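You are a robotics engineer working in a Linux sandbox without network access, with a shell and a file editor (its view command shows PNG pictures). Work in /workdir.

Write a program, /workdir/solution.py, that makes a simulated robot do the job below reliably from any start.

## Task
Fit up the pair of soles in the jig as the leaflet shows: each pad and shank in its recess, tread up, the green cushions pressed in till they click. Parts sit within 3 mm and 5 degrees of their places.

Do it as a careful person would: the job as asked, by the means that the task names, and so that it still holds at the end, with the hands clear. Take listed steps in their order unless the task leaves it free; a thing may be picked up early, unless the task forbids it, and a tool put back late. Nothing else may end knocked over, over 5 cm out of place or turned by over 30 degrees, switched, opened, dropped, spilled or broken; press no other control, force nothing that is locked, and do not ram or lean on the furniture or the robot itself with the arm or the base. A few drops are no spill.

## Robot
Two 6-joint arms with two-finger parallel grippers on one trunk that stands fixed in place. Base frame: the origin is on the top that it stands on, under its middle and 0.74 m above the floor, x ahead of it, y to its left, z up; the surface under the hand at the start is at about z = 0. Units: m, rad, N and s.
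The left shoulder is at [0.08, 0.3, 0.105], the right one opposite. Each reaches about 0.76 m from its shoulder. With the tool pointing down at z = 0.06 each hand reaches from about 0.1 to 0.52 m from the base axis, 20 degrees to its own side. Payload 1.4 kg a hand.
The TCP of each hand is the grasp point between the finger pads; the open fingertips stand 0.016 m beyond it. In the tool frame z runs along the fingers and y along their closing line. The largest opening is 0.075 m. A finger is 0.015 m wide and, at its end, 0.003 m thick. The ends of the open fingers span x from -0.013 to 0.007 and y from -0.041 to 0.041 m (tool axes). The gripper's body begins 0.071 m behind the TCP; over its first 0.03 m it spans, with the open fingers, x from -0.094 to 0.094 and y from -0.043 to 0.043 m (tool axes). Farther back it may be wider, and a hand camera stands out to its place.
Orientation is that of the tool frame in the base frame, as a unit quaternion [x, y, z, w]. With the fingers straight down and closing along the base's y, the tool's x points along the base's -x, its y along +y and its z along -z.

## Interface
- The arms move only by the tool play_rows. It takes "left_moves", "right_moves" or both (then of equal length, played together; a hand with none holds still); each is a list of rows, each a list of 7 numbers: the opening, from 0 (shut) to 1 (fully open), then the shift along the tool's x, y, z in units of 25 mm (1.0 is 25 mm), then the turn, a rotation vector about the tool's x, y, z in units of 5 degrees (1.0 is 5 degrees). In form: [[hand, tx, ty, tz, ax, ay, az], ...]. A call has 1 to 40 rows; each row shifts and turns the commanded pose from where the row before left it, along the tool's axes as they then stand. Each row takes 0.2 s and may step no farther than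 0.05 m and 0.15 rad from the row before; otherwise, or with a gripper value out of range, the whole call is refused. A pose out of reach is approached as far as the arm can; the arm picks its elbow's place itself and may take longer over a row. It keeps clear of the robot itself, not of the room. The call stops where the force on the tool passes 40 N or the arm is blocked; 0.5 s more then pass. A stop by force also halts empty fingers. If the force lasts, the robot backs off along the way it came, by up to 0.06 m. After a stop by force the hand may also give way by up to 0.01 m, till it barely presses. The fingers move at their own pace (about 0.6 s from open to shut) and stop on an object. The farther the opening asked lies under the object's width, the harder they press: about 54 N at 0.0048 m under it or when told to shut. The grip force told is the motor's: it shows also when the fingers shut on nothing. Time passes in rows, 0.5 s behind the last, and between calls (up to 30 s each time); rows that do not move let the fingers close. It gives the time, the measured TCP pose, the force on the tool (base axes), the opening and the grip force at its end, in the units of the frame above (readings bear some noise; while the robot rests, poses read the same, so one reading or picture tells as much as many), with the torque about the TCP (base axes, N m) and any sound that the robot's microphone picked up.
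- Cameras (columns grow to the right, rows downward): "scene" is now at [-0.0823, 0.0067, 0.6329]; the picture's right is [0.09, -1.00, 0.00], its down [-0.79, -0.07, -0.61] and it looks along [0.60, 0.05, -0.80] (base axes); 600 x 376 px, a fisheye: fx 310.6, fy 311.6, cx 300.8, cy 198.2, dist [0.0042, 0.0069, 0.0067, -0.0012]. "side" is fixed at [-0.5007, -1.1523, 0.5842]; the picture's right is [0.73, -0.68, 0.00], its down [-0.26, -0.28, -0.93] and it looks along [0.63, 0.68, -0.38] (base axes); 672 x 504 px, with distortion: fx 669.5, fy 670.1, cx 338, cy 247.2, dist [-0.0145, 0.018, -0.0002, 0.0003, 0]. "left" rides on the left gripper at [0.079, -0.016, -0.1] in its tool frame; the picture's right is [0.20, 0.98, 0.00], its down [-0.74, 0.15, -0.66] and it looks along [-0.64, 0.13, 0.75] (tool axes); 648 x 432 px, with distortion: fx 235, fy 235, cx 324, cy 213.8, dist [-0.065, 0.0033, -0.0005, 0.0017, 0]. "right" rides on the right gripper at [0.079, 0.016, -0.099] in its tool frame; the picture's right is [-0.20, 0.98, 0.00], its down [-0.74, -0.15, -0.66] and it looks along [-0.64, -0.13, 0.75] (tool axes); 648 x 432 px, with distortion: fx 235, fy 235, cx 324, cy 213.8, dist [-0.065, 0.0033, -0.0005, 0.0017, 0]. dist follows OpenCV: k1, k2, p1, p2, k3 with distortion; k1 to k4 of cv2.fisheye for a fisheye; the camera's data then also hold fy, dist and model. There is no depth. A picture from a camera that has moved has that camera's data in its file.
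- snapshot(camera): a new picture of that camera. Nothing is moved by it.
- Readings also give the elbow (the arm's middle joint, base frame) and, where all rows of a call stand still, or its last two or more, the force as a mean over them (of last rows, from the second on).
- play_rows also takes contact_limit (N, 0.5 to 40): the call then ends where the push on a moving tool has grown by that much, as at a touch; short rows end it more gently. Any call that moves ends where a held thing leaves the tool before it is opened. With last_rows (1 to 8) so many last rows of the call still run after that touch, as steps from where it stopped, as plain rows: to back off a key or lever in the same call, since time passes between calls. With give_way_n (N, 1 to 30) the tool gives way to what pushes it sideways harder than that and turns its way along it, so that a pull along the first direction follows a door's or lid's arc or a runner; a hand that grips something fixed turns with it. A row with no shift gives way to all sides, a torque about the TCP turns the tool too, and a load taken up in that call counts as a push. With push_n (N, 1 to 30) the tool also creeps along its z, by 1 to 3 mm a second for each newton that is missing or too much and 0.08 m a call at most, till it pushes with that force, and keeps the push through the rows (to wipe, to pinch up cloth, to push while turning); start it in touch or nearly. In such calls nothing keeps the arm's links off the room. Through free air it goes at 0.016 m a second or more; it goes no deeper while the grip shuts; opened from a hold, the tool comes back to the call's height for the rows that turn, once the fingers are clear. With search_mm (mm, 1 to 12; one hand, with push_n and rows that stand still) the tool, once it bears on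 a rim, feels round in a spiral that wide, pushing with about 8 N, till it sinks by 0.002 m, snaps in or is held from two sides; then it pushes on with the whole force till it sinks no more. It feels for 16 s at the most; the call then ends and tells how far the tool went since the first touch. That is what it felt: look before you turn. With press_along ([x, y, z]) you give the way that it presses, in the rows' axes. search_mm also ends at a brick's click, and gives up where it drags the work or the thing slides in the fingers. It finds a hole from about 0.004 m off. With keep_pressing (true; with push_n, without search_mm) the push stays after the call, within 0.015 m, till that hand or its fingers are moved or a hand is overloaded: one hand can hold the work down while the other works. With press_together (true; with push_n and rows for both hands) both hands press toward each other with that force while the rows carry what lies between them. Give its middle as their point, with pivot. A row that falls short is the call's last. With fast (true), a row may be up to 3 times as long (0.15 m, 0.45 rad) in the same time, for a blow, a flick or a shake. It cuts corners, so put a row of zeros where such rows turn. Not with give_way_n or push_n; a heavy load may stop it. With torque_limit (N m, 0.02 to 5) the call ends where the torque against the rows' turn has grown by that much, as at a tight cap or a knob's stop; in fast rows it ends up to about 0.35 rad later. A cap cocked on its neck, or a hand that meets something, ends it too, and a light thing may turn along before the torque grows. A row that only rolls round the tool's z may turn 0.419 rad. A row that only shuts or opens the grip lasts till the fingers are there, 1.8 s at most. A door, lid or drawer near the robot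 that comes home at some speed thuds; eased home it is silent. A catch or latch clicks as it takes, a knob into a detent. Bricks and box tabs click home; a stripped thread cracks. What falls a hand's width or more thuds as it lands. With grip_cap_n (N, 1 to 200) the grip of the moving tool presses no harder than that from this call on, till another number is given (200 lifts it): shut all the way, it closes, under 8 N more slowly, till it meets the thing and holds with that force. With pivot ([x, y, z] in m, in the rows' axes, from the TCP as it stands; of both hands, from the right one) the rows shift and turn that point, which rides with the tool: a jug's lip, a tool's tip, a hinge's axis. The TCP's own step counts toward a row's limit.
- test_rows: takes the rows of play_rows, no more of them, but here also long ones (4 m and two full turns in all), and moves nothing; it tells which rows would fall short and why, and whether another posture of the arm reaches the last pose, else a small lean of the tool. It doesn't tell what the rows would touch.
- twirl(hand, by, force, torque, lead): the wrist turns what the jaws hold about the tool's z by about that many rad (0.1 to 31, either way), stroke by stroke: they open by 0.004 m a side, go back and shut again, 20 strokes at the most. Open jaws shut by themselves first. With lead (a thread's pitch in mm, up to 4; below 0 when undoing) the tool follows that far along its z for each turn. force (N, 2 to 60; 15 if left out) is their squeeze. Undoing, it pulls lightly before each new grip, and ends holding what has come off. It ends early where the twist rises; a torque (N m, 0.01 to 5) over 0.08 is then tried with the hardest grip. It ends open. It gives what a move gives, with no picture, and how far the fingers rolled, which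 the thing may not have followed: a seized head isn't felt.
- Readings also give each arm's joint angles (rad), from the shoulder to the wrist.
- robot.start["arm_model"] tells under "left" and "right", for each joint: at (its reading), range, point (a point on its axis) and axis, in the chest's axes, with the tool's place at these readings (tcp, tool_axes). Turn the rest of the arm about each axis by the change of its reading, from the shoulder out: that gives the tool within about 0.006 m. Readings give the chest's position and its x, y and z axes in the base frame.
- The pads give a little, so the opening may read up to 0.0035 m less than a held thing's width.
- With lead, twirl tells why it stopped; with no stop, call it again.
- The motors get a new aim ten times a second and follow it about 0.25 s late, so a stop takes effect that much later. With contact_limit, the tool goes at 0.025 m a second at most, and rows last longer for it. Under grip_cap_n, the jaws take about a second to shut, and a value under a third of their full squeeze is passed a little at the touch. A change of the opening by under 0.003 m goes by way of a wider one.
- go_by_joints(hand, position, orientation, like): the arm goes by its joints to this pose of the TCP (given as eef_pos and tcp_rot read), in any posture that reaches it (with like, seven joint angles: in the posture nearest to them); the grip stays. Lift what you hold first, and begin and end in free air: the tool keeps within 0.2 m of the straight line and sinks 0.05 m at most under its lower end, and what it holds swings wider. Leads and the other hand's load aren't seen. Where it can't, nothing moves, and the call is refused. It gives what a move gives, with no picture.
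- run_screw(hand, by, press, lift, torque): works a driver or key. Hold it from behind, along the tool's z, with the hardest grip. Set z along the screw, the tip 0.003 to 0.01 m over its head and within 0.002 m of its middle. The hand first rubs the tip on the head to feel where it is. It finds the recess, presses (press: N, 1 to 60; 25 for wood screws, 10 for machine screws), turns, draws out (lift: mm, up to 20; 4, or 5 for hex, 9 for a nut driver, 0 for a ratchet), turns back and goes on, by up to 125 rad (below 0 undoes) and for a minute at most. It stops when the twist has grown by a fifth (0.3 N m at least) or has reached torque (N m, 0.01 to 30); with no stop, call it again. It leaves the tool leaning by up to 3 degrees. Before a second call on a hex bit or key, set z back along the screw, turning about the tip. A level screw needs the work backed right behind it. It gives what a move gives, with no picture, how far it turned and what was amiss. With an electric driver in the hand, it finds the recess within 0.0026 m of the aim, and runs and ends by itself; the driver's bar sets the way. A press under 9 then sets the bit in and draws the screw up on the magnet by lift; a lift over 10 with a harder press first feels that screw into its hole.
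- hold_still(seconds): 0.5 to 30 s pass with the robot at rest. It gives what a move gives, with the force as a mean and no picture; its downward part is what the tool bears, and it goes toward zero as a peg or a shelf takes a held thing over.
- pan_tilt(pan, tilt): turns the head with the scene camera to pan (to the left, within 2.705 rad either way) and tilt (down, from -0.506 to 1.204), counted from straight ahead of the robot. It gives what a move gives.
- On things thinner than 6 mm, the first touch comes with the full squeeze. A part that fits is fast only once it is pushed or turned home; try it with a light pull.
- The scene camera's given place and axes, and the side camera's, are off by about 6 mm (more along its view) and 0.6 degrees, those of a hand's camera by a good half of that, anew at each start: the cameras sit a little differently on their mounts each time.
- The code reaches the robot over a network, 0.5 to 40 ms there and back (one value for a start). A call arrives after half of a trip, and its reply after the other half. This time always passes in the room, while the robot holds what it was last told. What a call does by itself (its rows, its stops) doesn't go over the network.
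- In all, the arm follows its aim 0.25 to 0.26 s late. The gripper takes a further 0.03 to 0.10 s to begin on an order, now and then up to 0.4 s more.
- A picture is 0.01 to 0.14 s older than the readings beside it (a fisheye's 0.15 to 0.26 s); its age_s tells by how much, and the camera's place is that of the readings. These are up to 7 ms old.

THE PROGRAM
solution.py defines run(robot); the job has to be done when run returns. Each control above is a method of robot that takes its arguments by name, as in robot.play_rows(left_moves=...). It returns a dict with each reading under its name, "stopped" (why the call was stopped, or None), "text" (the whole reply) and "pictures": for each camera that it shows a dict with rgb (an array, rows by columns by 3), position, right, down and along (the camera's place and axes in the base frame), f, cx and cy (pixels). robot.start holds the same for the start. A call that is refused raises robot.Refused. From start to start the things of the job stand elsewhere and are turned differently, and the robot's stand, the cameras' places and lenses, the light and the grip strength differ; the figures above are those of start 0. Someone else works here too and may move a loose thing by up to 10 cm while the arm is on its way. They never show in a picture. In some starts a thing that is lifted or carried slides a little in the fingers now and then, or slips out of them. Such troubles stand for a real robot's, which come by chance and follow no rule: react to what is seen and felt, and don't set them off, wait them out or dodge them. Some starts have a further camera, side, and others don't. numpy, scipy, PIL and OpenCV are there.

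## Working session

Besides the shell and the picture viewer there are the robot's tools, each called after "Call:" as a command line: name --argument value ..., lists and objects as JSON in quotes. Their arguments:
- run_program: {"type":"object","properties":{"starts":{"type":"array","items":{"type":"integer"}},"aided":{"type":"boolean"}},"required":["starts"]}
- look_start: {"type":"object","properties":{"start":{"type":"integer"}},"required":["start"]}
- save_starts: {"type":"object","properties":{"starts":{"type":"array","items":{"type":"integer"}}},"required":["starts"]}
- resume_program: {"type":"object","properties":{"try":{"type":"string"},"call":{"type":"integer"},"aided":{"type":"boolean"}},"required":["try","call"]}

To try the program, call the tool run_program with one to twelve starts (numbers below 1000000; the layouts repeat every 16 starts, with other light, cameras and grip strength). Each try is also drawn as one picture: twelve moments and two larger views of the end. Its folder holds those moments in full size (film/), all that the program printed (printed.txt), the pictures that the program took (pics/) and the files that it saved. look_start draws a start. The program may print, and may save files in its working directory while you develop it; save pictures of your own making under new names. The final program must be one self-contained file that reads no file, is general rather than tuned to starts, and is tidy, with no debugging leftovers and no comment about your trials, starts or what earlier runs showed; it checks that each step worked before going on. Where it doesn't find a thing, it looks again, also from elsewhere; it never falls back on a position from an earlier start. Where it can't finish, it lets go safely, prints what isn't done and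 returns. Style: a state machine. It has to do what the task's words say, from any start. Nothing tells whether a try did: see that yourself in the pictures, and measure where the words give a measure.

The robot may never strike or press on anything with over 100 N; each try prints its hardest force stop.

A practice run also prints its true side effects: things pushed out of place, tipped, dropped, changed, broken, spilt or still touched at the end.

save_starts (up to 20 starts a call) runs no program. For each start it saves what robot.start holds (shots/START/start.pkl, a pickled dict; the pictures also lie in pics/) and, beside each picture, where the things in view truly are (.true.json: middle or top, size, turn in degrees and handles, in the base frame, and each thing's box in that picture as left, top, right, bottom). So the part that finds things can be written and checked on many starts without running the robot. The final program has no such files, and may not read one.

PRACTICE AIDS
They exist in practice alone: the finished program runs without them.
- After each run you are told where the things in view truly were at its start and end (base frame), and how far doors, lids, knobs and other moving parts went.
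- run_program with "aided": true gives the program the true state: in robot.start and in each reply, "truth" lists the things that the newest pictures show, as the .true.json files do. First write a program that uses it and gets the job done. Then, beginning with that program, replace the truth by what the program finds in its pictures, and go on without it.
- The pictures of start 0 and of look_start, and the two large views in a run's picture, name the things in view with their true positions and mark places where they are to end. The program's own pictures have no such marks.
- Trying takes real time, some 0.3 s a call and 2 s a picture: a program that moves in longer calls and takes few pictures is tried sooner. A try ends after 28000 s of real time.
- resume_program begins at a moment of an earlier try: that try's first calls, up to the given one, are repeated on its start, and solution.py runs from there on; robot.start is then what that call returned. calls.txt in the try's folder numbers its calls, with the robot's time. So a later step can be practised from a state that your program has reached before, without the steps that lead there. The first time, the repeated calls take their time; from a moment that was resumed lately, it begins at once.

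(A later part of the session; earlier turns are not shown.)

```bash
cd /workdir; sed -n 1,320p src/p5_job.py
```

```text
# ----------------------------------------------------------------------------------------------------- the job

TABLE = Grid((0.01, -0.95), (0.76, 0.85), 0.003)
NEARLY_ON_PLANE = (0.005, 0.005, 0.001, 0.002, 0.002, 0.02)
SOLE_TOP = POCKET_FLOOR + MIDSOLE_HEIGHT
STAGES = (("midsole",), ("shank",), ("cushion",), ("heel pad", "inner pad", "outer pad", "toe pad"))
# Offsets in mm by which open fingers rock a midsole until it drops into its pocket.
ROCKING = [(0, 0), (3.5, 0), (0, 0), (-3.5, 0), (0, 0), (0, 5), (0, 10), (3, 9), (-3, 9), (0, 5), (0, 0), (0, -5),
           (0, -10), (3, -9), (-3, -9), (0, -5), (0, 0), (3.5, 0), (0, 0), (-3.5, 0), (0, 0)]
MOST_SETBACKS, MOST_SURVEYS, MOST_STEPS = 30, 12, 450


class Job:
    """The state machine. Each state is a method that returns the name of the next one."""

    def __init__(self, robot):
        self.robot, self.room = robot, Room()
        self.arms = {hand: Arm(robot, hand, self.room) for hand in SIDE}
        self.arm = self.arms["left"]
        self.calibrated, self.head_seat = False, None
        self.loose, self.seated, self.inspected = [], {}, False
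        self.thing = self.grasp = self.target = self.held = None
        self.setbacks = self.surveys = self.vain_surveys = 0

    def run(self, state="locate"):
        for _ in range(MOST_STEPS):
            if state == "finish":
                break
            checkpoint(self, state)  #DEV
            try:
                state = getattr(self, state)()
            except (Setback, self.robot.Refused) as trouble:
                print(f"{state}: {trouble}")
                log("SETBACK", state, trouble)  #DEV
                self.setbacks += 1
                self.arm.shun(1.2)
                if self.thing is not None:
                    self.thing.setbacks += 1
                state = "recover" if self.setbacks < MOST_SETBACKS else "finish"
        self.finish()

    # What is known.

    def open_seats(self, kinds):
        return [SHAPES[kind, mirror] for kind in kinds for mirror in (1, -1) if (kind, mirror) not in self.seated]

    def wanted(self):
        """The kinds that are still lacking in the first stage that is not yet done."""
        return next(([seat.kind for seat in self.open_seats(stage)] for stage in STAGES if self.open_seats(stage)), [])

    def place_of(self, shape):
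        base = self.room.jig if shape.kind == "midsole" else self.place_of(SHAPES["midsole", shape.mirror])
        return base @ shape.seat

    def everything(self):
        return self.loose + list(self.seated.values())

    def relief(self):
        """The relief of all things but the one in work."""
        return Relief(self.room, self.arms, [thing for thing in self.everything() if thing is not self.thing])

    def lose(self, thing):
        """Notes that a thing was not found where it was thought to lie."""
        thing.missing, thing.misses = True, thing.misses + 1
        if thing.kind == "midsole" and thing in self.loose:
            self.loose.remove(thing)

    def lying_at(self, xy, yaw):
        """The pose of a part that lies on whatever stands there."""
        soles = [thing for thing in self.seated.values() if thing.kind == "midsole"]
        relief = Relief(self.room, self.arms, soles)
        return flat(*xy, max(0.0, relief.heights[relief.cells(xy)] - 0.002), yaw)

    def holding(self):
        return self.held is not None and self.arm.width > self.grasp.width - 0.012

    # Looking.

    def use(self, arm):
        """Makes an arm the working one, with the other out of its way."""
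        for other in self.arms.values():
            if other is not arm and other.q[0] * SIDE[other.hand] < REST_YAW - 0.1:
                other.rest()
        self.arm = arm

    def head_view(self, pan):
        self.robot.pan_tilt(pan=float(pan), tilt=0.98)
        self.robot.hold_still(seconds=0.5)
        view = View(self.robot.snapshot(camera="scene")["pictures"]["scene"])
        if self.head_seat is not None:
            view.place = view.place @ self.head_seat
        keep(None, view)  #DEV
        return view

    def hide_arms(self, view):
        cube = 0.035 * np.array(list(itertools.product((-1, 1), repeat=3)))
        for arm in self.arms.values():
            foot = apply(arm.foot(), BASE[arm.hand]) * [1, 1, 0]
            joints = np.vstack([foot + 0.035 * UP, apply(arm.foot(), np.array(links(arm.hand, arm.q)[:4]))])
            for a, b in zip(joints, joints[1:]):
                view.hide(np.vstack([a + cube, b + cube]), 2)
            view.hide(arm.points(arm.tool), 4)
            view.hide(foot + at_height(box(BASE_PLATE_HALF), 0.01), 1)

    def hand_view(self, point, distance, skip=0):
        """A hand camera's view of a point, from the best place after so many others."""
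        options = viewpoints(self.arms, point, distance)
        if not options:
            raise Setback("no hand camera can get a view of the place")
        arm, q = options[skip % len(options)]
        self.use(arm)
        arm.opening = 1.0
        arm.travel(q)
        return arm.look()

    def take_stock(self, view, grid):
        """Strikes out the things that a view shows to be gone, and lists those that are new in it."""
        self.room.hide_leaflet(view)
        table, (low, high) = view.likeness(["table"]), grid.xy[[0, -1], [0, -1]]
        for thing in [t for t in self.loose if np.all((low < t.xy) & (t.xy < high))]:
            uv = view.project(at_height(0.6 * thing.xy + 0.4 * thing.footprint(), thing.top[2] - 0.003))
            if view.shows(uv).all() and np.mean(sample(table, uv) > 0) > 0.8:
                log("   gone", thing.kind, thing.xy)  #DEV
                self.loose.remove(thing)
        soles = [thing.xy for thing in self.everything() if thing.kind == "midsole"]
        for score, shape, T in spot_midsoles(view) if len(soles) < 2 else []:
            if score > 0.3 and len(soles) < 2 and all(norm(T[:2, 3] - xy) > 0.06 for xy in soles):
                log("   midsole", round(score, 2), T[:2, 3])  #DEV
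                soles.append(T[:2, 3])
                self.loose.append(Thing("midsole", T, shape))
        relief = Relief(self.room, self.arms, [thing for thing in self.loose if thing.kind == "midsole"])
        for kind, xy in spot_parts(view, grid):
            known = [t for t in self.loose if t.kind != "midsole" and norm(xy - t.xy) < (0.045 if t.missing else 0.025)]
            for thing in known:
                if thing.missing:
                    thing.kind, thing.pose, thing.shape, thing.missing = kind, flat(*xy), None, False
            within_reach = min(norm(xy - base[:2]) for base in BASE.values()) < 0.77
            if not known and within_reach and relief.space(np.array([[*xy, 0]])) > 0.008:
                log("   new", kind, xy)  #DEV
                self.loose.append(Thing(kind, flat(*xy)))

    def refit(self, view, thing, reaches):
        if thing.kind == "midsole":
            return fit_midsole(view, thing.shape.mirror, thing.pose, (12,) + reaches, IN_SPACE)
        field = view.part_field(thing.kind, not thing.on_table and self.held is None)
        return fit_part(view, thing.shape, thing.pose, reaches, ON_PLANE, field)

    def matches(self, view, thing):
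        """Shapes and fits of what looks like a thing in a view, the likeliest first."""
        if thing.shape is not None:
            yield thing.shape, self.refit(view, thing, (8, 6, 4, 2, 2))
        others = [t.xy for t in self.loose if t is not thing and (t.kind == "midsole") == (thing.kind == "midsole")]

        def unclaimed(xy, radius):
            return all(norm(xy - other) > min(radius, norm(xy - thing.xy)) for other in others)

        if thing.kind == "midsole":
            self.room.hide_leaflet(view)
            for other in self.seated.values():
                view.hide(apply(other.pose, other.shape.hull()), 2)
            for z in (0.0, JIG_TOP):
                for score, shape, T in spot_midsoles(view, z):
                    if score > 0.3 and unclaimed(T[:2, 3], 0.06):
                        yield shape, fit_midsole(view, shape.mirror, T, (12, 8, 6, 4, 2, 2), IN_SPACE)
            return
        if not thing.on_table:
            yield identify_part(view, thing.kind, thing.xy, thing.pose[2, 3])
        spots = [xy for kind, xy in spot_parts(view, Grid(thing.xy - 0.16, thing.xy + 0.16, 0.0015))
                 if lookalikes(kind) == lookalikes(thing.kind) and unclaimed(xy, 0.025)]
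        for xy in sorted(spots, key=lambda xy: norm(xy - thing.xy))[:3]:
            yield identify_part(view, thing.kind, xy)

    def recognise(self, view, thing):
        """Finds a thing near where it is thought to lie, and notes its shape and pose; tells whether it was there."""
        for shape, fit in self.matches(view, thing):
            log("   match", shape.name, round(fit.support, 2), round(fit.seen, 2), fit.pose[:3, 3], np.degrees(heading(fit.pose)).round(1), (gap(thing.pose, fit.pose) * 1e3).round(1))  #DEV
            unmoved = shape is thing.shape and np.all(np.abs(gap(thing.pose, fit.pose)) < [0.006] * 3 + [0.1] * 3)
            if fit.support > max(0.35, 0.65 - 0.1 * unmoved - 0.12 * thing.misses) and fit.seen > 0.4:
                if thing.shape is None or shape.kind != thing.kind or shape.kind in HANDED:
                    thing.kind, thing.shape = shape.kind, shape
                thing.pose, thing.support = fit.pose, fit.support
                return True
        return False

    def sight_place(self, view, shape, T, near):
        """Where a view shows an item's place to be, leaving out the item itself at pose T; None if it doesn't show."""
        view.hide(apply(T, shape.hull()), 4)
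        for other in self.seated.values():
            if other.kind != "midsole" or shape.kind == "midsole":
                view.hide(apply(other.pose, other.shape.hull()), 3)
        base = near @ inv(shape.seat)
        if shape.kind == "midsole":
            fit = Fit(view, view.rgb[..., 0], base, pocket_edges(), (6, 4, 2, 2), NEARLY_ON_PLANE, 4)
        else:
            empty = [kind for kind in PARTS if (kind, shape.mirror) not in self.seated]
            fit = fit_midsole(view, shape.mirror, base, (7, 4, 2, 2), NEARLY_ON_PLANE, empty)
        log("   place", round(fit.support, 2), round(fit.seen, 2), (gap(near, fit.pose @ shape.seat) * 1e3).round(1))  #DEV
        return fit.pose @ shape.seat if fit.support > 0.55 and fit.seen > 0.12 else None

    def sits(self, view, thing):
        """Tells whether a view shows an item lying in its place."""
        shape, hidden = thing.shape, view.hidden.copy()
        place = self.sight_place(view, shape, thing.pose, thing.pose)
        view.hidden = hidden
        if shape.kind == "midsole":
            fit = self.refit(view, thing, (8, 5, 3, 2, 2))
            miss = np.abs(gap(thing.pose if place is None else place, fit.pose))
            log("   sits", round(fit.support, 2), round(fit.seen, 2), (miss * 1e3).round(1))  #DEV
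            return fit.support > 0.6 and bool(np.all(miss < [0.004, 0.004, 0.003, 0.015, 0.035, 0.03]))
        stray, seen = (np.inf, 0.0) if place is None else misfit(view, shape, place)
        log("   sits", shape.name, round(stray * 1e3, 1), round(seen, 2), tru(thing.kind, thing.xy))  #DEV
        return stray < 0.0033 and seen > 0.6

    def confirm(self, thing, view):
        """Checks a placed item in a view and, if in doubt, in two more; lists it as loose again if it is not in place."""
        if self.sits(view, thing) or any(self.sits(self.hand_view(thing.top, look_distance(thing), k), thing) for k in (0, 1)):
            return True
        print(f"the {thing.shape.name} does not sit in its place")
        del self.seated[thing.kind, thing.shape.mirror]
        thing.pose = raised(thing.pose, 0.002)
        self.loose.append(thing)
        return False

    # Handling.

    def come_above(self, tool):
        arm = self.arm
        above = arm.reach(tool)
        arm.travel(arm.lifted(above, TRAVEL_HEIGHT))
        arm.follow(arm.leg(arm.q, above, 0.0))

    def carry_to(self, T):
        self.come_above(T @ inv(self.held))
        if not self.holding():
            raise Setback(f"the {self.thing.kind} is no longer in the fingers")

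    def let_go(self, extra):
        arm = self.arm
        arm.grip(arm.width + extra)
        arm.load, self.held = np.zeros((0, 3)), None
        arm.glide(hover(arm.tool, 0.03))

    def rock_in(self):
        """Lowers the held midsole onto its pocket, loosens the grip and rocks it until it drops in."""
        arm = self.arm

        def at(height, x=0.0, y=0.0):
            return arm.reach(self.target @ flat(x, y, height) @ inv(self.held))

        arm.follow([at(JIG_TOP - POCKET_FLOOR + above) for above in (0.008, 0.004, 0.001, -0.002)])
        arm.grip(arm.width + 0.003)
        arm.follow([at(0.003, x / 1000, y / 1000) for x, y in ROCKING for _ in range(2)])

    def lead_in(self, lead):
        """Dips the held part's corner into its recess, pushes that against the wall and lays the part down."""
        arm, shape = self.arm, self.thing.shape
        ahead, corner = self.target[:3, :3] @ rz(lead)[:, 0], shape.corner(lead)

        def tool(tilt, forward, height, twist=0.0):
            return self.target @ shape.leaning(lead, tilt * LEAN, forward, height, twist) @ inv(self.held)

        def pushing(T, push, press):
            return arm.pushing(T, push * ahead - press * UP)

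        arm.follow([arm.reach(tool(tilt, -BACK_OFF, 0.017)) for tilt in (0.25, 0.5, 0.75, 0.9, 1, 1)]
                   + [arm.reach(tool(1, -BACK_OFF, height)) for height in (0.015, 0.013, 0.011, 0.009)])
        poised = tool(1, -BACK_OFF, 0.009)
        if norm((apply(arm.tool @ self.held, corner) - apply(poised @ self.held, corner))[:2]) > 0.002:
            arm.settle(poised, across=0.0015, height=0.0025, turn=0.015, tries=3)
        arm.follow([arm.reach(tool(1, -BACK_OFF, height)) for height in (0.007, 0.005, 0.003, 0.001, 0)]
                   + [pushing(tool(1, -BACK_OFF, 0), 0, press) for press in (0.7, 1.5)])
        landing = 1.5 * RECESS_DEPTH / np.ptp(shape.outline.points @ rz(lead)[:2, 0]) / LEAN
        arm.follow([pushing(tool(1, k * 0.0005 - (1 - k) * BACK_OFF, 0), 2.5 * k, 1.5) for k in (0.25, 0.5, 0.75, 1, 1)]
                   + [pushing(tool(tilt, 0.0005, 0), 2.5, 2) for tilt in np.linspace(1, landing, 7)])
        arm.follow([pushing(tool(landing * (1 - k), 0.0005, 0, WIGGLE * np.sin(6 * np.pi * k)), 2.2, 3)
                    for k in np.linspace(0, 1, 25)[1:]] + 2 * [pushing(tool(0, 0, 0), 0, 3)])

    def aim_again(self):
        """Looks at the held item's place and corrects the target; gives the item's offset from it, or None."""
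        T = self.arm.tool @ self.held
        place = self.sight_place(self.arm.look(), self.thing.shape, T, self.target)
        if place is None:
            return None
        self.target = place
        return gap(place, T)

    # The states.

    def locate(self):
        """Finds the jig and the leaflet with the head camera."""
        for arm in self.arms.values():
            arm.rest()
        for pan in (0.0, -0.3, 0.3):
            view = self.head_view(pan)
            score, self.room.jig = spot_jig(view, Grid((0.1, -0.6), (0.64, 0.6), 0.006))
            self.room.leaflet = spot_leaflet(view, self.room.jig)
            log("jig", score, self.room.jig[:2, 3], self.room.leaflet is not None)  #DEV
            if score > 0.3 and self.room.leaflet is not None:
                return "calibrate"
        raise Setback("the jig and its leaflet were not seen")

    def calibrate(self):
        """Learns both arms' errors on the jig, and then the head camera's."""
        seen_at, calibration = self.room.jig, Calibration(self.arms, self.room)
        for arm in self.arms.values():
            self.use(arm)
            if not calibration.calibrate(arm):
                raise Setback(f"the {arm.hand} hand's camera did not find the jig")
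            arm.park()
        view = self.head_view(0.0)
        fit = Fit(view, view.rgb[..., 0], seen_at, pocket_edges(), (4, 3, 2, 2), (0.01, 0.01, 0.006, 0.003, 0.003, 0.03), 4)
        self.head_seat = inv(view.place) @ self.room.jig @ inv(fit.pose) @ view.place
        log("head", fit.support, (gap(np.eye(4), self.head_seat) * 1e3).round(1))  #DEV
        view.place = view.place @ self.head_seat
        leaflet = spot_leaflet(view, self.room.jig)
        self.room.leaflet = self.room.jig @ inv(fit.pose) @ self.room.leaflet if leaflet is None else leaflet
        self.calibrated = True
        return "choose"

    def choose(self):
```

```bash
cd /workdir; sed -n 320,620p src/p5_job.py; cat src/d0_head.py src/e8.py
```

```text
    def choose(self):
        """Takes up the nearest item of the first stage that is not yet done."""
        if not self.calibrated:
            return "locate"
        for thing in self.seated.values():
            if thing.kind == "cushion" and not thing.clicked and thing.presses < 3:
                self.thing = thing
                return "press"
        kinds, self.thing = self.wanted(), None
        if not kinds:
            return "finish" if self.inspected else "inspect"
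        at_hand = [thing for thing in self.loose if not thing.missing]
        things = ([t for t in at_hand if t.kind in kinds]
                  or [t for t in at_hand if t.shape is None and t.kind in COLOUR and COLOUR[t.kind] in DARK
                      and any(COLOUR.get(kind) in DARK for kind in kinds)])
        if not things:
            return "survey" if self.surveys < MOST_SURVEYS and self.vain_surveys < 6 else "finish"
        self.thing = min(things, key=lambda t: norm(t.xy - self.arm.tool[:2, 3]) + 2 * t.on_table + t.setbacks // 2)
        return "find"

    def survey(self):
        """Looks for loose things with the head camera and, where that was in vain, with the hand cameras."""
        self.surveys, self.vain_surveys = self.surveys + 1, self.vain_surveys + 1
        if self.vain_surveys % 2:
            for arm in self.arms.values():
                if arm.q[0] * SIDE[arm.hand] < 2.1:
                    arm.park()
            for pan in (0.0, 0.55, -0.55):
                view = self.head_view(pan)
                self.hide_arms(view)
                self.take_stock(view, TABLE)
            return "choose"
        known = len(self.loose)
        for x, y in itertools.product((0.13, 0.36, 0.58), (-0.5, -0.24, 0.24, 0.5)):
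            point = np.array([x, self.room.jig[1, 3] + y, 0])
            self.take_stock(self.hand_view(point, 0.27, self.vain_surveys // 4), Grid(point[:2] - 0.2, point[:2] + 0.2, 0.002))
            if len(self.loose) > known:
                break
        return "choose"

    def find(self):
        """Takes a close look at the chosen item and at what lies around it."""
        thing = self.thing
        for attempt, farther in enumerate((1, 1.4, 1)):
            view = self.hand_view(thing.top, farther * look_distance(thing), attempt + thing.misses)
            found = self.recognise(view, thing)
            if found:
                break
        self.take_stock(view, Grid(thing.xy - 0.13, thing.xy + 0.13, 0.002))
        if not found:
            self.lose(thing)
            return "choose"
        for other in self.loose:
            if other.shape is None and not other.misses and norm(other.xy - thing.xy) < 0.1:
                self.recognise(view, other)
        return "plan" if thing.kind in self.wanted() and thing in self.loose else "choose"

    def plan(self):
        """Settles which sole the item is for, how to grip it and where to take it."""
        thing = self.thing
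        if thing.kind not in HANDED:
            thing.shape = min(self.open_seats([thing.kind]), key=lambda shape: norm(self.place_of(shape)[:2, 3] - thing.xy))
        if (thing.kind, thing.shape.mirror) in self.seated:
            thing.shape = None
            self.lose(thing)
            raise Setback(f"the place of this {thing.kind} is taken")
        place, plan = self.place_of(thing.shape), (None, None)
        for turn in np.radians([0, 45, -45, 90]) if thing.kind == "cushion" else [None]:
            if turn is not None:
                thing.pose = flat(*thing.pose[:3, 3], heading(place) + turn)
            plan = plan_move(self.arms, thing, place, self.relief())
            if plan[0] is not None:
                break
        self.grasp, self.target = plan
        log("plan", thing.shape.name, self.grasp and (self.grasp.arm.hand, np.degrees(self.grasp.tilt).round(), self.target is place, self.target[:2, 3]))  #DEV
        return "fetch" if self.grasp is None else "pick"

    def has_moved(self):
        """Looks at the item from just above it, and tells whether it is no longer where the plan needs it."""
        thing, expected, shape, support = self.thing, self.thing.pose, self.thing.shape, self.thing.support
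        found = self.recognise(self.arm.look(), thing) and thing.shape is shape
        poorer_view = thing.support < support - 0.12 and norm(gap(expected, thing.pose)[3:]) < 0.35
        if thing.kind == "cushion" or poorer_view and thing.kind != "midsole":
            thing.pose = flat(*thing.pose[:3, 3], heading(expected))
        moved = gap(expected, thing.pose)
        if found and norm(moved[:3]) < 0.012 and norm(moved[3:]) < 0.12:
            return False
        self.arm.shun(1)
        return True

    def fetch(self):
        """Pushes an item that cannot be gripped where it lies, with the shut fingertips behind it."""
        thing = self.thing
        arm, tool, shift = plan_push(self.arms, thing, self.relief())
        log("push", arm.hand, shift, arm.solve(tool), tru(thing.kind, thing.xy))  #DEV
        self.use(arm)
        arm.opening, planned = 0.0, thing.xy
        self.come_above(hover(tool, 0.035))
        if self.has_moved():
            return "find"
        tool = flat(*(thing.xy - planned)) @ tool
        if arm.solve(tool) is None:
            return "plan"
        arm.follow(arm.line(hover(tool, 0.015)) + [arm.reach(hover(tool, d)) for d in (0.01, 0.006, 0.003, 0)])
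        log("   down", ((arm.tool - tool)[:3, 3] * 1e3).round(1), tru(thing.kind, thing.xy))  #DEV
        tool = flat(*shift) @ tool
        arm.glide(tool, 0.005)
        log("   pushed", ((arm.tool - tool)[:3, 3] * 1e3).round(1), tru(thing.kind, thing.xy))  #DEV
        arm.follow([arm.reach(hover(tool, d)) for d in (0.005, 0.01, 0.02, 0.035)])
        thing.pose = flat(*shift) @ thing.pose
        return "find"

    def pick(self):
        """Grips the item, lifts it and sees how it sits in the fingers."""
        thing, grasp, arm = self.thing, self.grasp, self.grasp.arm
        self.use(arm)
        arm.opening = grasp.opening / FULL_OPENING
        self.come_above(hover(thing.pose @ grasp.tool, 0.035))
        if self.has_moved():
            return "find"
        tool, to_place = thing.pose @ grasp.tool, self.target[2, 3] > 0.005
        tolerance = 0.0013 if to_place and thing.kind != "midsole" else 0.0022
        arm.follow(arm.line(hover(tool, 0.015)) + [arm.reach(hover(tool, d)) for d in (0.008, 0.003, 0.001)])
        for attempt in range(4):
            if attempt:
                arm.grip(arm.width + 0.008)
            arm.settle(tool, across=0.0025, height=0.7 * tolerance, turn=0.02, tries=4)
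            arm.grip(0.0)
            log("   width %.1f of %.1f" % (arm.width * 1e3, grasp.width * 1e3), (gap(tool, arm.tool) * 1e3).round(1))  #DEV
            if abs(arm.width - grasp.width + 0.0015) > (0.008 if grasp.rough else 0.005):
                arm.grip(grasp.opening)
                raise Setback(f"the fingers missed the {thing.kind}")
            if abs(arm.tool[2, 3] - tool[2, 3]) < tolerance:
                break
        self.held = inv(arm.tool) @ thing.pose
        arm.load, thing.moves = apply(self.held, thing.shape.hull()), thing.moves + 1
        arm.glide(hover(arm.tool, 0.03))
        if not self.see_held() and to_place and thing.moves < 4:
            raise Setback(f"the {thing.kind} does not sit in the fingers as it should")
        return "place" if to_place else "set_down"

    def see_held(self):
        """Notes how the item sits in the fingers; tells whether that could be seen."""
        arm, thing, view = self.arm, self.thing, self.arm.look()
        expected, fits = arm.tool @ self.held, []
        for slide, turn in itertools.product((0, 0.007, -0.007, 0.014, -0.014), (0, 0.2, -0.2)):
            thing.pose = flat(*(slide * arm.tool[:2, 0])) @ expected @ flat(0, 0, 0, turn)
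            fit = self.refit(view, thing, (7, 5, 3, 2, 2))
            moved = gap(expected, fit.pose)
            fits.append((fit.support - 8 * norm(moved[:3]) - 0.2 * norm(moved[3:]), fit))
            if fit.support > 0.75:
                break
        fit = max(fits, key=lambda pair: pair[0])[1]
        log("   held", round(fit.support, 2), round(fit.seen, 2), len(fits), (gap(expected, fit.pose) * 1e3).round(1), tru(thing.kind, thing.xy), expected[2, 3])  #DEV
        thing.pose = fit.pose if fit.support > 0.45 else expected
        self.held = inv(arm.tool) @ thing.pose
        arm.load = apply(self.held, thing.shape.hull())
        return fit.support > 0.45

    def set_aside(self):
        """Chooses a free spot on the table for the held item."""
        arm, xy = self.arm, self.arm.tool[:2, 3]
        relief = self.relief()
        costs = ((awkwardness(arm, T @ inv(self.held), arm.width + 0.016, relief), T)
                 for T in relief.free_places(self.thing.shape, xy, xy))
        options = list(itertools.islice((option for option in costs if np.isfinite(option[0])), 60))
        if not options:
            raise Setback(f"there is no room to put the {self.thing.kind} down")
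        self.target = min(options, key=lambda option: option[0])[1]
        return "set_down"

    def set_down(self):
        """Puts the held item on the table, to be gripped anew."""
        arm, thing = self.arm, self.thing
        self.carry_to(raised(self.target, 0.02))
        arm.glide(raised(self.target, -0.002) @ inv(self.held), 0.008)
        T = arm.tool @ self.held
        log("   down at", T[:3, 3])  #DEV
        if T[2, 3] > 0.0055:
            self.loose.append(Thing("toe pad", flat(*T[:2, 3]), missing=True))
            raise Setback(f"something lies where the {thing.kind} was to be put down")
        thing.pose = flat(*T[:2, 3], 0, heading(T))
        self.let_go(0.016)
        return "find"

    def place(self):
        """Puts the held item into its pocket or recess."""
        arm, thing, shape = self.arm, self.thing, self.thing.shape
        self.carry_to(raised(self.target, 0.02))
        clicks = arm.clicks
        if shape.kind == "midsole":
            self.see_held()
            self.aim_again()
            self.rock_in()
        else:
            leads = [lead for _, lead in rank_leads(arm, shape, self.held, arm.width, self.target)]
            for lead in (3 * leads[:2])[:3]:
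                if self.aim_again() is None:
                    raise Setback(f"the recess of the {shape.name} was not seen")
                self.lead_in(lead)
                miss = self.aim_again()
                log("TRIAL", shape.name, round(np.degrees(lead)), None if miss is None else (miss * 1e3).round(1), tru(thing.kind, self.target[:2, 3]))  #DEV
                if not self.holding():
                    raise Setback(f"the {shape.name} is no longer in the fingers")
                sunk = miss is not None and miss[2] < 0.0021 and norm(miss[:2]) < (0.0045 if miss[2] < 0.001 else 0.0025)
                if sunk or arm.clicks > clicks:
                    break
                arm.glide(raised(self.target, 0.018) @ inv(self.held), 0.005)
            else:
                raise Setback(f"the {shape.name} did not go into its recess")
        self.let_go(0.008)
        thing.clicked, thing.presses = shape.kind == "cushion" and arm.clicks > clicks, 0
        self.loose.remove(thing)
        thing.pose, self.seated[shape.kind, shape.mirror] = self.place_of(shape), thing
        self.vain_surveys, self.inspected = 0, False
        return "check"

    def check(self):
        """Sees whether the item just let go lies in its place."""
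        if not self.thing.clicked:
            self.confirm(self.thing, self.arm.look())
        return "choose"

    def press(self):
        """Presses a cushion with the shut fingertips, harder and harder, until it clicks."""
        thing = self.thing
        thing.presses += 1
        arm = min(self.arms.values(), key=lambda arm: norm(thing.xy - BASE[arm.hand][:2]) - 0.1 * (arm is self.arm))
        self.use(arm)
        arm.opening = 0.0
        tool = fingertips_on(arm, thing.top, 0.19)
        self.come_above(hover(tool, 0.035))
        place = self.sight_place(arm.look(), thing.shape, thing.pose, thing.pose)
        if place is not None:
            tool = flat(*(place[:3, 3] - thing.pose[:3, 3])) @ tool
        arm.follow(arm.line(hover(tool, 0.012)) + [arm.reach(hover(tool, d)) for d in (0.008, 0.005, 0.004)])
        arm.settle(hover(tool, 0.004), across=0.002, height=0.002, turn=0.05, tries=2)
        clicks = arm.clicks
        for force in (5, 10, 16, 23, 30):
            reply = arm.follow([arm.pushing(tool, -(force - less) * UP) for less in (4, 2, 0, 0)])
            log("   press", force, reply[arm.hand + "_ft_force"], (gap(tool, arm.tool) * 1e3).round(1), tru(thing.kind, thing.xy))  #DEV
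            thing.clicked = arm.clicks > clicks
            if thing.clicked:
                break
        arm.follow([arm.pushing(tool, -force * k * UP) for k in (0.7, 0.4, 0.15, 0)]
                   + [arm.reach(hover(tool, d)) for d in (0.005, 0.015, 0.03)])
        return "choose" if thing.clicked else "check"

    def inspect(self):
        """Goes over all parts once more, since later work may have upset them."""
        view = None
        for thing in sorted(self.seated.values(), key=lambda t: (t.shape.mirror, t.xy[0])):
            if thing.kind not in ("midsole", "cushion") and (view is None or not self.sits(view, thing)):
                view = self.hand_view(thing.top + [0.03, 0, 0], 0.22)
                if not self.confirm(thing, view):
                    return "choose"
        self.inspected = True
        return "choose"

    def recover(self):
        """Gets the hand clear after a setback, and keeps track of what it held."""
        arm = self.arm
        if self.held is not None and not self.holding():
            T = arm.tool @ self.held
            self.thing.pose = self.lying_at(T[:2, 3], heading(T))
            arm.load, self.held = np.zeros((0, 3)), None
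        arm.follow(arm.leg(arm.q, arm.lifted(arm.q, TRAVEL_HEIGHT), 0.0))
        if self.held is None and self.thing is not None and self.thing.setbacks > 1:
            arm.rest()
        return "set_aside" if self.held is not None else "choose"

    def finish(self):
        """Puts down what is still held, takes the hands clear and tells what is not done."""
        steps = [self.set_aside, self.set_down] if self.holding() else []
        for action in steps + [self.arm.rest] + [arm.rest for arm in self.arms.values() if arm is not self.arm]:
            try:
                action()
            except (Setback, self.robot.Refused) as trouble:
                print(f"finish: {trouble}")
        undone = [f"{shape.name} not in place" for shape in self.open_seats(KINDS)]
        undone += [f"{t.shape.name} not clicked in" for t in self.seated.values() if t.kind == "cushion" and not t.clicked]
        print("not done: " + ", ".join(undone) if undone else "both soles are fitted up")
        log("END", undone)  #DEV


def look_distance(thing):
    return 0.27 if thing.kind == "midsole" else 0.19


def run(robot):
    Job(robot).run()
import pickle, time as _time
KEPT = []; STEPS = []; TAG = [""]; CLOCK = [0.0]; TRUTH = {}
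np.set_printoptions(precision=4, suppress=True, linewidth=200)
def log(*a):
    with open("log.txt", "a") as f: print("[%6.1f]" % CLOCK[0], *a, file=f)
def keep(arm, view):
    d = dict(tag=TAG[0], lens={k: v for k, v in view.lens.items() if k != "rgb"}, png=cv2.imencode(".png", np.asarray(view.lens["rgb"]))[1], place=view.place, clock=CLOCK[0])
    if arm is not None: d.update(hand=arm.hand, u=arm.u, side=arm.side, aim=arm.aim, model=arm.model, width=arm.width, tool=arm.tool)
    d["truth"] = TRUTH.get("last")
    with open("kept.pkl", "ab") as f: pickle.dump(d, f)
    KEPT.append(1); log("   pic", len(KEPT) - 1, TAG[0])
def note(arm, reply):
    CLOCK[0] = reply["clock"]
    extra = [l for l in reply["text"].split("\n") if l.strip() and not l.startswith(("clock", "left_", "right_", "chest", "head")) and "joints allow" not in l]
    if reply["stopped"] or extra: log("!!", reply["stopped"], extra)
import io, os
CALLS = [0]
class Counting:
    def __init__(self, robot): self._r = robot; self.start = robot.start; self.Refused = robot.Refused
    def __getattr__(self, name):
        f = getattr(self._r, name)
        def g(**kw):
            CALLS[0] += 1
            r = f(**kw)
            if "clock" in r: CLOCK[0] = r["clock"]
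            if "truth" in r: TRUTH["last"] = r["truth"]
            return r
        return g
def _cls(name): return globals()[name]
class _P(pickle.Pickler):
    def persistent_id(self, o):
        if isinstance(o, Counting): return ("robot",)
        if isinstance(o, Shape): return ("shape", o.kind, o.mirror)
        if isinstance(o, type) and globals().get(o.__name__) is o: return ("class", o.__name__)
        if isinstance(o, dict) and "pictures" in o: return ("reply", {k: v for k, v in o.items() if k != "pictures"})
    def reducer_override(self, o):
        if not isinstance(o, type) and globals().get(type(o).__name__) is type(o): return (object.__new__, (type(o),), o.__dict__)
        return NotImplemented
class _U(pickle.Unpickler):
    def persistent_load(self, p):
        return self.robot if p[0] == "robot" else SHAPES[p[1], p[2]] if p[0] == "shape" else p[1] if p[0] == "reply" else globals()[p[1]]
def checkpoint(job, state):
    os.makedirs("ck", exist_ok=True)
    with open("ck/%d.pkl" % CALLS[0], "wb") as f: _P(f, 4).dump((job, state))
    TAG[0] = state; log("CK", CALLS[0], state, job.thing and (job.thing.shape.name if job.thing.shape else job.thing.kind))
def restore(robot, run, call):
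    with open("/workdir/runs/%s/ck/%d.pkl" % (run, call), "rb") as f:
        u = _U(f); u.robot = robot; CALLS[0] = call
        return u.load()
def record(x):
    with open("moves.pkl", "ab") as f: pickle.dump(x, f)
def tru(kind, xy):
    T = [t for t in TRUTH.get("last", []) if kind.split()[-1] in t["name"]]
    if not T: return None
    t = min(T, key=lambda t: norm(np.array(t["centre"][:2]) - xy)); return t["centre"], t["yaw"], t["tilt"], t["foot_top_z"]
def run(robot):
    robot = Counting(robot)
    if RESUME:
        job, state = restore(robot, *RESUME)
        fresh = Job(robot)
        for k, v in fresh.__dict__.items(): job.__dict__.setdefault(k, v)
        for t in job.loose + list(job.seated.values()): [t.__dict__.setdefault(k, v) for k, v in Thing("shank", None).__dict__.items()]
        if job.head_seat is not None: job.calibrated = True
        job.run("plan" if state == "pick" else state)
    else:
        Job(robot).run()
```

```bash
cd /workdir; cat src/p1_geo.py
```

```text
"""Fits up a pair of soles in their jig: midsoles, then shanks and cushions, then pads.

The head camera surveys the table. Each arm is then calibrated on the jig with its hand camera. Every item goes
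through the states FIND, PLAN, PICK, PLACE and CHECK, and is fetched or set down on the way where one grip
cannot take it to its place. Units are m, rad and N; a pose is a 4 x 4 matrix in the base frame.
"""
import itertools

import cv2
import numpy as np
from scipy.interpolate import CubicSpline
from scipy.ndimage import map_coordinates, median_filter
from scipy.spatial.transform import Rotation

# ---------------------------------------------------------------------------------------------- rigid motions

UP = np.array([0.0, 0.0, 1.0])


def rx(a):
    c, s = np.cos(a), np.sin(a)
    return np.array([[1, 0, 0], [0, c, -s], [0, s, c]])


def ry(a):
    c, s = np.cos(a), np.sin(a)
    return np.array([[c, 0, s], [0, 1, 0], [-s, 0, c]])


def rz(a):
    c, s = np.cos(a), np.sin(a)
    return np.array([[c, -s, 0], [s, c, 0], [0, 0, 1]])


def rotvec(R):
    return Rotation.from_matrix(R).as_rotvec()


def rotmat(v):
    return cv2.Rodrigues(np.asarray(v, float))[0]


def pose(R, p):
    T = np.eye(4)
    T[:3, :3], T[:3, 3] = R, p
    return T


def flat(x, y, z=0.0, yaw=0.0):
    return pose(rz(yaw), [x, y, z])


def inv(T):
    return pose(T[:3, :3].T, -T[:3, :3].T @ T[:3, 3])


def apply(T, X):
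    return X @ T[:3, :3].T + T[:3, 3]


def step(v):
    """The pose of a shift v[:3] and a turn v[3:]."""
    return pose(rotmat(v[3:]), v[:3])


def gap(A, B):
    """The shift and turn that lead from pose A to pose B, in A's axes."""
    D = inv(A) @ B
    return np.r_[D[:3, 3], rotvec(D[:3, :3])]


def raised(T, dz):
    return flat(0, 0, dz) @ T


def heading(T):
    return np.arctan2(T[1, 0] - T[0, 1], T[0, 0] + T[1, 1])


def wrap(a):
    return (a + np.pi) % (2 * np.pi) - np.pi


def norm(v):
    return np.linalg.norm(v, axis=-1)


def at_height(P, z):
    return np.column_stack([P, np.broadcast_to(z, len(P))])


def jacobian(f, n, eps=1e-5):
    """The value of f at the zero vector of length n, and its derivative there."""
    f0 = f(np.zeros(n))
    return f0, np.column_stack([(f(eps * e) - f0) / eps for e in np.eye(n)])


# --------------------------------------------------------------------------------------------- the arm's links
# Joints are counted as: base yaw, shoulder, elbow, wrist pitch, wrist lean, roll.

SIDE = {"left": 1.0, "right": -1.0}
BASE = {hand: np.array([0.06, 0.3 * s, 0.105]) for hand, s in SIDE.items()}
SHOULDER_OUT, UPPER_ARM, FOREARM, ELBOW_STRAIGHT, WRIST = 0.02, 0.264, 0.25225, 0.2401, 0.074
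HUB = np.array([-0.044, 0.0, -0.1663])
DOWN = np.diag([-1.0, 1.0, -1.0])
JOINT_MIN = np.array([-2.4, -1.45, 0.50, -1.47, -1.45, -2.0])
JOINT_MAX = np.array([2.4, 2.0, 3.0, 1.47, 1.45, 2.0])
TIP, FULL_OPENING = 0.016, 0.075
CAMERA_MOUNT = {hand: pose(Rotation.from_matrix([[0.2026 * s, -0.7388, -0.6428], [0.9793, 0.1529 * s, 0.133 * s],
                                                 [0, -0.6565, 0.7544]]).as_matrix(), [0.0793, -0.0163 * s, -0.1001])
                for hand, s in SIDE.items()}
# Cross-sections of a finger in the tool's frame: z, the range of x, and the range of y beyond half the opening.
FINGER = np.array([[16.1, -4.2, 5.6, 0.2, 2.6], [8.2, -11.7, 6.4, 0.1, 3.4], [-12.8, -29.7, 6.4, 0.9, 7.1],
                   [-32.3, -47.7, 6.4, 2.2, 15.5], [-60.6, -47, 9, 2, 25.1], [-74, -47, 12, 2, 28]]) / 1000
FINGER_RIM = np.array([[np.interp(z, FINGER[::-1, 0], FINGER[::-1, edge]), 0, z]
                       for z in np.linspace(-0.02, FINGER[0, 0], 72) for edge in (1, 2)])


def links(hand, u):
    """Shoulder, elbow, wrist and hub points, the wrist's axes and the tool's pose at joint angles u."""
    turned = rz(u[0])
    out = turned[:, 0]
    shoulder = BASE[hand] + SHOULDER_OUT * out
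    elbow = shoulder + UPPER_ARM * (np.sin(u[1]) * out + np.cos(u[1]) * UP)
    slope = u[1] + u[2] - ELBOW_STRAIGHT
    wrist = elbow + FOREARM * (np.sin(slope) * out + np.cos(slope) * UP)
    axes = turned @ ry(u[1] + u[2] + u[3] - np.pi)
    hub = wrist - WRIST * axes[:, 2]
    R = axes @ rx(u[4]) @ DOWN @ rz(u[5])
    return shoulder, elbow, wrist, hub, axes, pose(R, hub - R @ HUB)


def forward(hand, u):
    return links(hand, u)[-1]


def inverse(hand, T):
    """Joint angles for a tool pose, whatever their limits; None beyond the arm's length."""
    R = T[:3, :3]
    hub = apply(T, HUB) - BASE[hand]
    yaw = np.arctan2(hub[1], hub[0])
    z = rz(-yaw) @ R[:, 2]
    lean, pitch = np.arcsin(np.clip(z[1], -1, 1)), np.arctan2(z[0], -z[2])
    r = np.hypot(hub[0], hub[1]) - SHOULDER_OUT - WRIST * np.sin(pitch)
    h = hub[2] + WRIST * np.cos(pitch)
    c = (r * r + h * h - UPPER_ARM ** 2 - FOREARM ** 2) / (2 * UPPER_ARM * FOREARM)
    if abs(c) > 1:
        return None
    bend = np.arccos(c)
    shoulder = np.arctan2(r, h) - np.arctan2(FOREARM * np.sin(bend), UPPER_ARM + FOREARM * np.cos(bend))
    elbow = bend + ELBOW_STRAIGHT
    rest = (rz(yaw) @ ry(-pitch) @ rx(lean) @ DOWN).T @ R
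    return np.array([yaw, shoulder, elbow, np.pi - pitch - shoulder - elbow, lean, np.arctan2(rest[1, 0], rest[0, 0])])


def gravity_torques(hand, u):
    shoulder, elbow, wrist, hub, axes, T = links(hand, u)
    centres = np.array([(shoulder + elbow) / 2, (elbow + wrist) / 2, wrist, hub, hub + T[:3, :3] @ [0.005, 0, 0.06]])
    weights = 9.8 * np.array([1.4, 1.0, 0.4, 0.4, 0.7])
    across = axes[:, 1]

    def about(point, axis, first):
        lever = weights[first:] @ (centres[first:] - point)
        return lever[0] * axis[1] - lever[1] * axis[0]

    return np.array([0, about(shoulder, across, 0), about(elbow, across, 1), about(wrist, across, 3),
                     about(hub, axes[:, 0], 4), 0])


def finger_corners(width, side):
    """The corners of one finger's cross-sections in the tool's frame."""
    return np.array([[[x, side * (width / 2 + y), z] for x in (x0, x1) for y in (y0, y1)]
                     for z, x0, x1, y0, y1 in FINGER])


def finger_points(width, density=3):
    """Points along the edges of both fingers' lower halves."""
    corners = np.concatenate([finger_corners(width, side)[:4] for side in (-1, 1)], 1)
    return np.vstack([corners[k] + n / density * (corners[k + 1] - corners[k]) for k in range(3) for n in range(density)])


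# ------------------------------------------------------------------------------------------ the things' shapes
# Outlines of the left midsole and its recesses as x, y pairs in 0.1 mm, y toward the toe; the right one is mirrored.

MIDSOLE_OUTLINE = [
    -95, 1310, -219, 1279, -320, 1200, -394, 1093, -442, 973, -468, 847, -478, 718, -472, 588, -452, 460,
    -408, 338, -355, 220, -306, 101, -255, -19, -217, -142, -212, -271, -240, -397, -275, -522, -312, -646,
    -343, -772, -357, -900, -348, -1029, -298, -1148, -207, -1239, -90, -1294, 38, -1310, 164, -1285, 276, -1222,
    360, -1123, 400, -1001, 402, -872, 387, -743, 371, -614, 365, -485, 360, -356, 356, -226, 370, -98, 401, 28,
    428, 155, 453, 282, 474, 409, 474, 539, 456, 667, 424, 792, 377, 913, 315, 1026, 236, 1129, 142, 1218, 31, 1284]
RECESS_OUTLINES = {
    "shank": [139, 113, 116, 116, 16, 116, -4, 114, -20, 109, -32, 100, -41, 86, -76, 3, -79, -17, -77, -35, -28, -331,
              -24, -345, -17, -358, -8, -367, 5, -373, 32, -376, 100, -376, 120, -374, 131, -370, 141, -363, 149, -353,
              154, -339, 206, -38, 207, -16, 206, -4, 201, 13, 170, 87, 156, 104],
    "cushion": np.column_stack([24 + 156 * np.cos(np.arange(48) * np.pi / 24),
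                                -600 + 156 * np.sin(np.arange(48) * np.pi / 24)]),
    "toe pad": [-365, 1012, -368, 990, -362, 971, -347, 958, -322, 948, 283, 803, 301, 802, 315, 806, 328, 817, 334, 830,
                336, 845, 333, 862, 317, 899, 289, 952, 245, 1022, 217, 1059, 182, 1099, 131, 1150, 65, 1199, 14, 1226,
                -40, 1245, -60, 1249, -85, 1251, -132, 1247, -154, 1242, -180, 1232, -221, 1209, -263, 1173, -303, 1126,
                -338, 1071],
    "inner pad": [-392, 834, -399, 828, -407, 818, -411, 806, -414, 789, -418, 707, -415, 629, -408, 552, -396, 483,
                  -383, 440, -363, 387, -354, 375, -345, 367, -309, 355, -120, 309, -97, 308, -81, 313, -71, 321,
                  -64, 333, -59, 365, -59, 715, -61, 740, -68, 756, -82, 769, -103, 777, -324, 832, -365, 840, -380, 839],
    "outer pad": [93, 718, 82, 709, 74, 696, 71, 681, 69, 657, 69, 311, 70, 294, 75, 280, 82, 270, 91, 262, 124, 250,
                  324, 203, 343, 202, 360, 207, 374, 220, 385, 248, 408, 368, 417, 450, 417, 480, 413, 545, 404, 614,
                  396, 640, 388, 650, 381, 657, 358, 666, 129, 721, 110, 723],
    "heel pad": [342, -912, 337, -898, 326, -885, 313, -878, 296, -875, -256, -874, -268, -877, -279, -883, -289, -893,
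                 -295, -905, -298, -927, -296, -984, -284, -1043, -272, -1073, -259, -1098, -243, -1123, -222, -1148,
                 -179, -1186, -152, -1204, -121, -1220, -96, -1230, -55, -1242, -26, -1248, 12, -1251, 69, -1248,
                 104, -1242, 142, -1230, 192, -1208, 238, -1177, 262, -1155, 278, -1137, 297, -1113, 313, -1085,
                 332, -1036, 342, -977, 344, -932]}
# Grips on the left sole's items: a point on the closing line and that line's direction, in the sole's frame.
GRIPS = {"midsole": [(0.007, -0.0235, 0.0)],
         "shank": [(0.0064, -0.012, 0.0)],
         "cushion": [(0.0024, -0.060, k * np.pi / 6) for k in (-1, 0, 1)],
         "toe pad": [(-0.0035, 0.105, np.radians(76.5))],
         "inner pad": [(-0.0235, 0.057, np.radians(76.5)), (-0.0235, 0.059, 0.0)],
         "outer pad": [(0.024, 0.0465, 0.0), (0.024, 0.0465, np.radians(76.5))],
         "heel pad": [(0.0023, -0.106, np.pi / 2)]}
COLOUR = {"shank": "grey", "cushion": "lime", "toe pad": "red", "inner pad": "orange", "outer pad": "blue",
          "heel pad": "black"}
# A part's side as heights in mm, each with how far it stands out there beyond the outline.
PROFILES = {"shank": [(0, 0), (7.5, 0), (9.7, -0.8)], "cushion": [(0, 0.4), (7.5, 0.4), (9.7, -1.5)],
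            "toe pad": [(0, 0), (8.5, 0), (10.7, -1)], "inner pad": [(0, 0.1), (8.5, 0.1), (10.7, -1.2)],
            "outer pad": [(0, 0.3), (8, 0.3), (10.7, -0.8)], "heel pad": [(0, -0.1), (8, -0.1), (10.7, -1.2)]}
HANDED = ("midsole", "toe pad", "inner pad", "outer pad")
PARTS = tuple(RECESS_OUTLINES)
KINDS = ("midsole",) + PARTS
JIG_HALF, JIG_TOP, POCKET_X, POCKET_FLOOR, POCKET_PLAY = np.array([0.119, 0.149]), 0.018, 0.0555, 0.010, 0.0009
MIDSOLE_HEIGHT, RECESS_DEPTH, RECESS_PLAY = 0.024, 0.004, 0.0006
LEAN, BACK_OFF, WIGGLE = 0.26, 0.006, 0.05
LEAFLET_HALF, LEAFLET_HEIGHT, LEAFLET_LEAN = 0.21, 0.265, 0.5


class Outline:
    """A closed curve as evenly spaced points with outward normals."""

    def __init__(self, corners, spacing, smooth=False):
        if cv2.contourArea(np.float32(corners * 1000), True) < 0:
            corners = corners[::-1]
        loop = np.vstack([corners, corners[:1]])
        along = np.r_[0, np.cumsum(norm(np.diff(loop, axis=0)))]
        t = np.linspace(0, along[-1], int(along[-1] / spacing), endpoint=False)
        if smooth:
            self.points = CubicSpline(along, loop, bc_type="periodic")(t)
        else:
            self.points = np.column_stack([np.interp(t, along, loop[:, k]) for k in (0, 1)])
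        tangent = np.roll(self.points, -1, 0) - np.roll(self.points, 1, 0)
        self.normals = tangent[:, ::-1] * [1, -1] / norm(tangent)[:, None]

    def grown(self, by):
        return self.points + self.normals * np.reshape(by, (-1, 1))


class Shape:
    """An item of the left (mirror 1) or right (mirror -1) sole. Its frame lies in the middle of its underside."""

    def __init__(self, kind, mirror):
        self.kind, self.mirror = kind, mirror
        self.name = ("left " if mirror > 0 else "right ") + kind
        sole = kind == "midsole"
        corners = np.reshape(MIDSOLE_OUTLINE if sole else RECESS_OUTLINES[kind], (-1, 2)) * [mirror, 1] / 1e4
        middle = np.zeros(2) if sole else (corners.min(0) + corners.max(0)) / 2
        self.outline = Outline(corners - middle, 0.003 if sole else 0.0015, sole)
        if sole:
            self.height = MIDSOLE_HEIGHT
            self.seat = flat(mirror * POCKET_X, 0, POCKET_FLOOR)
            self.recess = self.outline.grown(POCKET_PLAY)
        else:
            self.height = 0.011 if kind.endswith("pad") else 0.010
            self.seat = flat(*middle, MIDSOLE_HEIGHT - RECESS_DEPTH)
            self.recess = self.outline.points
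            self.outline.points = self.outline.grown(-RECESS_PLAY)
        self.radius = norm(self.outline.points).max()
        self.grips = [self.centred(np.array([x * mirror, y]) - middle, a * mirror) for x, y, a in GRIPS[kind]]
        self.rough_grips = [] if sole else [grip for grip in map(self.opposed, np.radians(np.arange(0, 180, 15))) if grip]
        self.leeways = {} if sole else {lead: self.leeway(lead) for lead in np.radians(np.arange(0, 360, 15))}

    def centred(self, point, angle):
        """The middle, direction and width of the grip along the line through a point."""
        line = np.array([np.cos(angle), np.sin(angle)])
        offsets = self.outline.points - point
        along = (offsets @ line)[np.abs(offsets @ [-line[1], line[0]]) < 0.004]
        return point + line * (along.max() + along.min()) / 2, angle, along.max() - along.min()

    def opposed(self, angle):
        """A grip along a direction, between two sides that face each other well enough for carrying; else None."""
        rim, (line, across), options = self.outline, rz(angle)[:2, :2].T, []
        for offset in np.linspace(-0.012, 0.012, 13):
            point = rim.points.mean(0) + offset * across
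            normals = rim.normals[np.abs((rim.points - point) @ across) < 0.007]
            skews = [np.mean(np.arcsin(normals[side * normals @ line > 0] @ across)) for side in (-1, 1)]
            options.append((np.abs(skews).max() + 8 * abs(offset), self.centred(point, angle)))
        skew, grip = min(options, key=lambda option: option[0])
        return grip if skew < 0.4 and grip[2] < FULL_OPENING - 0.012 else None

    def silhouette(self, eye, sunk=0.0):
        """The points that bound the item as seen from a place in its frame, and their outward normals."""
        rim = self.outline
        levels = np.maximum(np.array(PROFILES[self.kind]) / 1000, [sunk, -1])
        away = np.sum((rim.points - eye[:2]) * rim.normals, 1) / eye[2]
        z, grow = levels[np.argmax(away[:, None] * levels[:, 0] + levels[:, 1], 1)].T
        return at_height(rim.grown(grow), z), at_height(rim.normals, 0)

    def corner(self, lead):
        """The point of the underside that lies farthest along a bearing."""
        return np.array([*self.outline.points[np.argmax(self.outline.points @ rz(lead)[:2, 0])], 0])

    def leaning(self, lead, tilt, forward, height, twist=0.0):
        """The part's pose in its seat's frame when it leans toward a bearing, its corner shifted forward and up."""
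        ahead, across, corner = rz(lead)[:, 0], rz(lead)[:, 1], self.corner(lead)
        R = rz(twist) @ rotmat(tilt * across)
        return pose(R, corner + forward * ahead + height * UP - R @ corner)

    def leeway(self, lead):
        """How far off its aim the part may be for its lowest corner to dip into the recess."""
        X = apply(self.leaning(lead, LEAN, -BACK_OFF, RECESS_DEPTH / 2), at_height(self.outline.points, 0))
        return min(cv2.pointPolygonTest(np.float32(self.recess * 1000), tuple(x * 1000), True) / 1000
                   for x in X[X[:, 2] < RECESS_DEPTH, :2])

    def hull(self):
        points = self.outline.points[::6]
        return np.vstack([at_height(points, 0), at_height(points, self.height)])


SHAPES = {(kind, mirror): Shape(kind, mirror) for kind in KINDS for mirror in (1, -1)}


def pocket_edges():
    """The rims of the jig's pockets, with normals that lead from bright to dark."""
    soles = [SHAPES["midsole", mirror] for mirror in (1, -1)]
    return (np.vstack([at_height(s.recess + s.seat[:2, 3], JIG_TOP) for s in soles]),
            np.vstack([at_height(-s.outline.normals, 0) for s in soles]))


def midsole_edges(mirror, recesses=PARTS):
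    """The rims on a midsole's top, with normals that lead from bright to dark."""
    rim = SHAPES["midsole", mirror].outline
    points, normals = [rim.points], [rim.normals]
    for kind in recesses:
        shape = SHAPES[kind, mirror]
        points.append(shape.recess[::2] + shape.seat[:2, 3])
        normals.append(-shape.outline.normals[::2])
    return at_height(np.vstack(points), MIDSOLE_HEIGHT), at_height(np.vstack(normals), 0)
```

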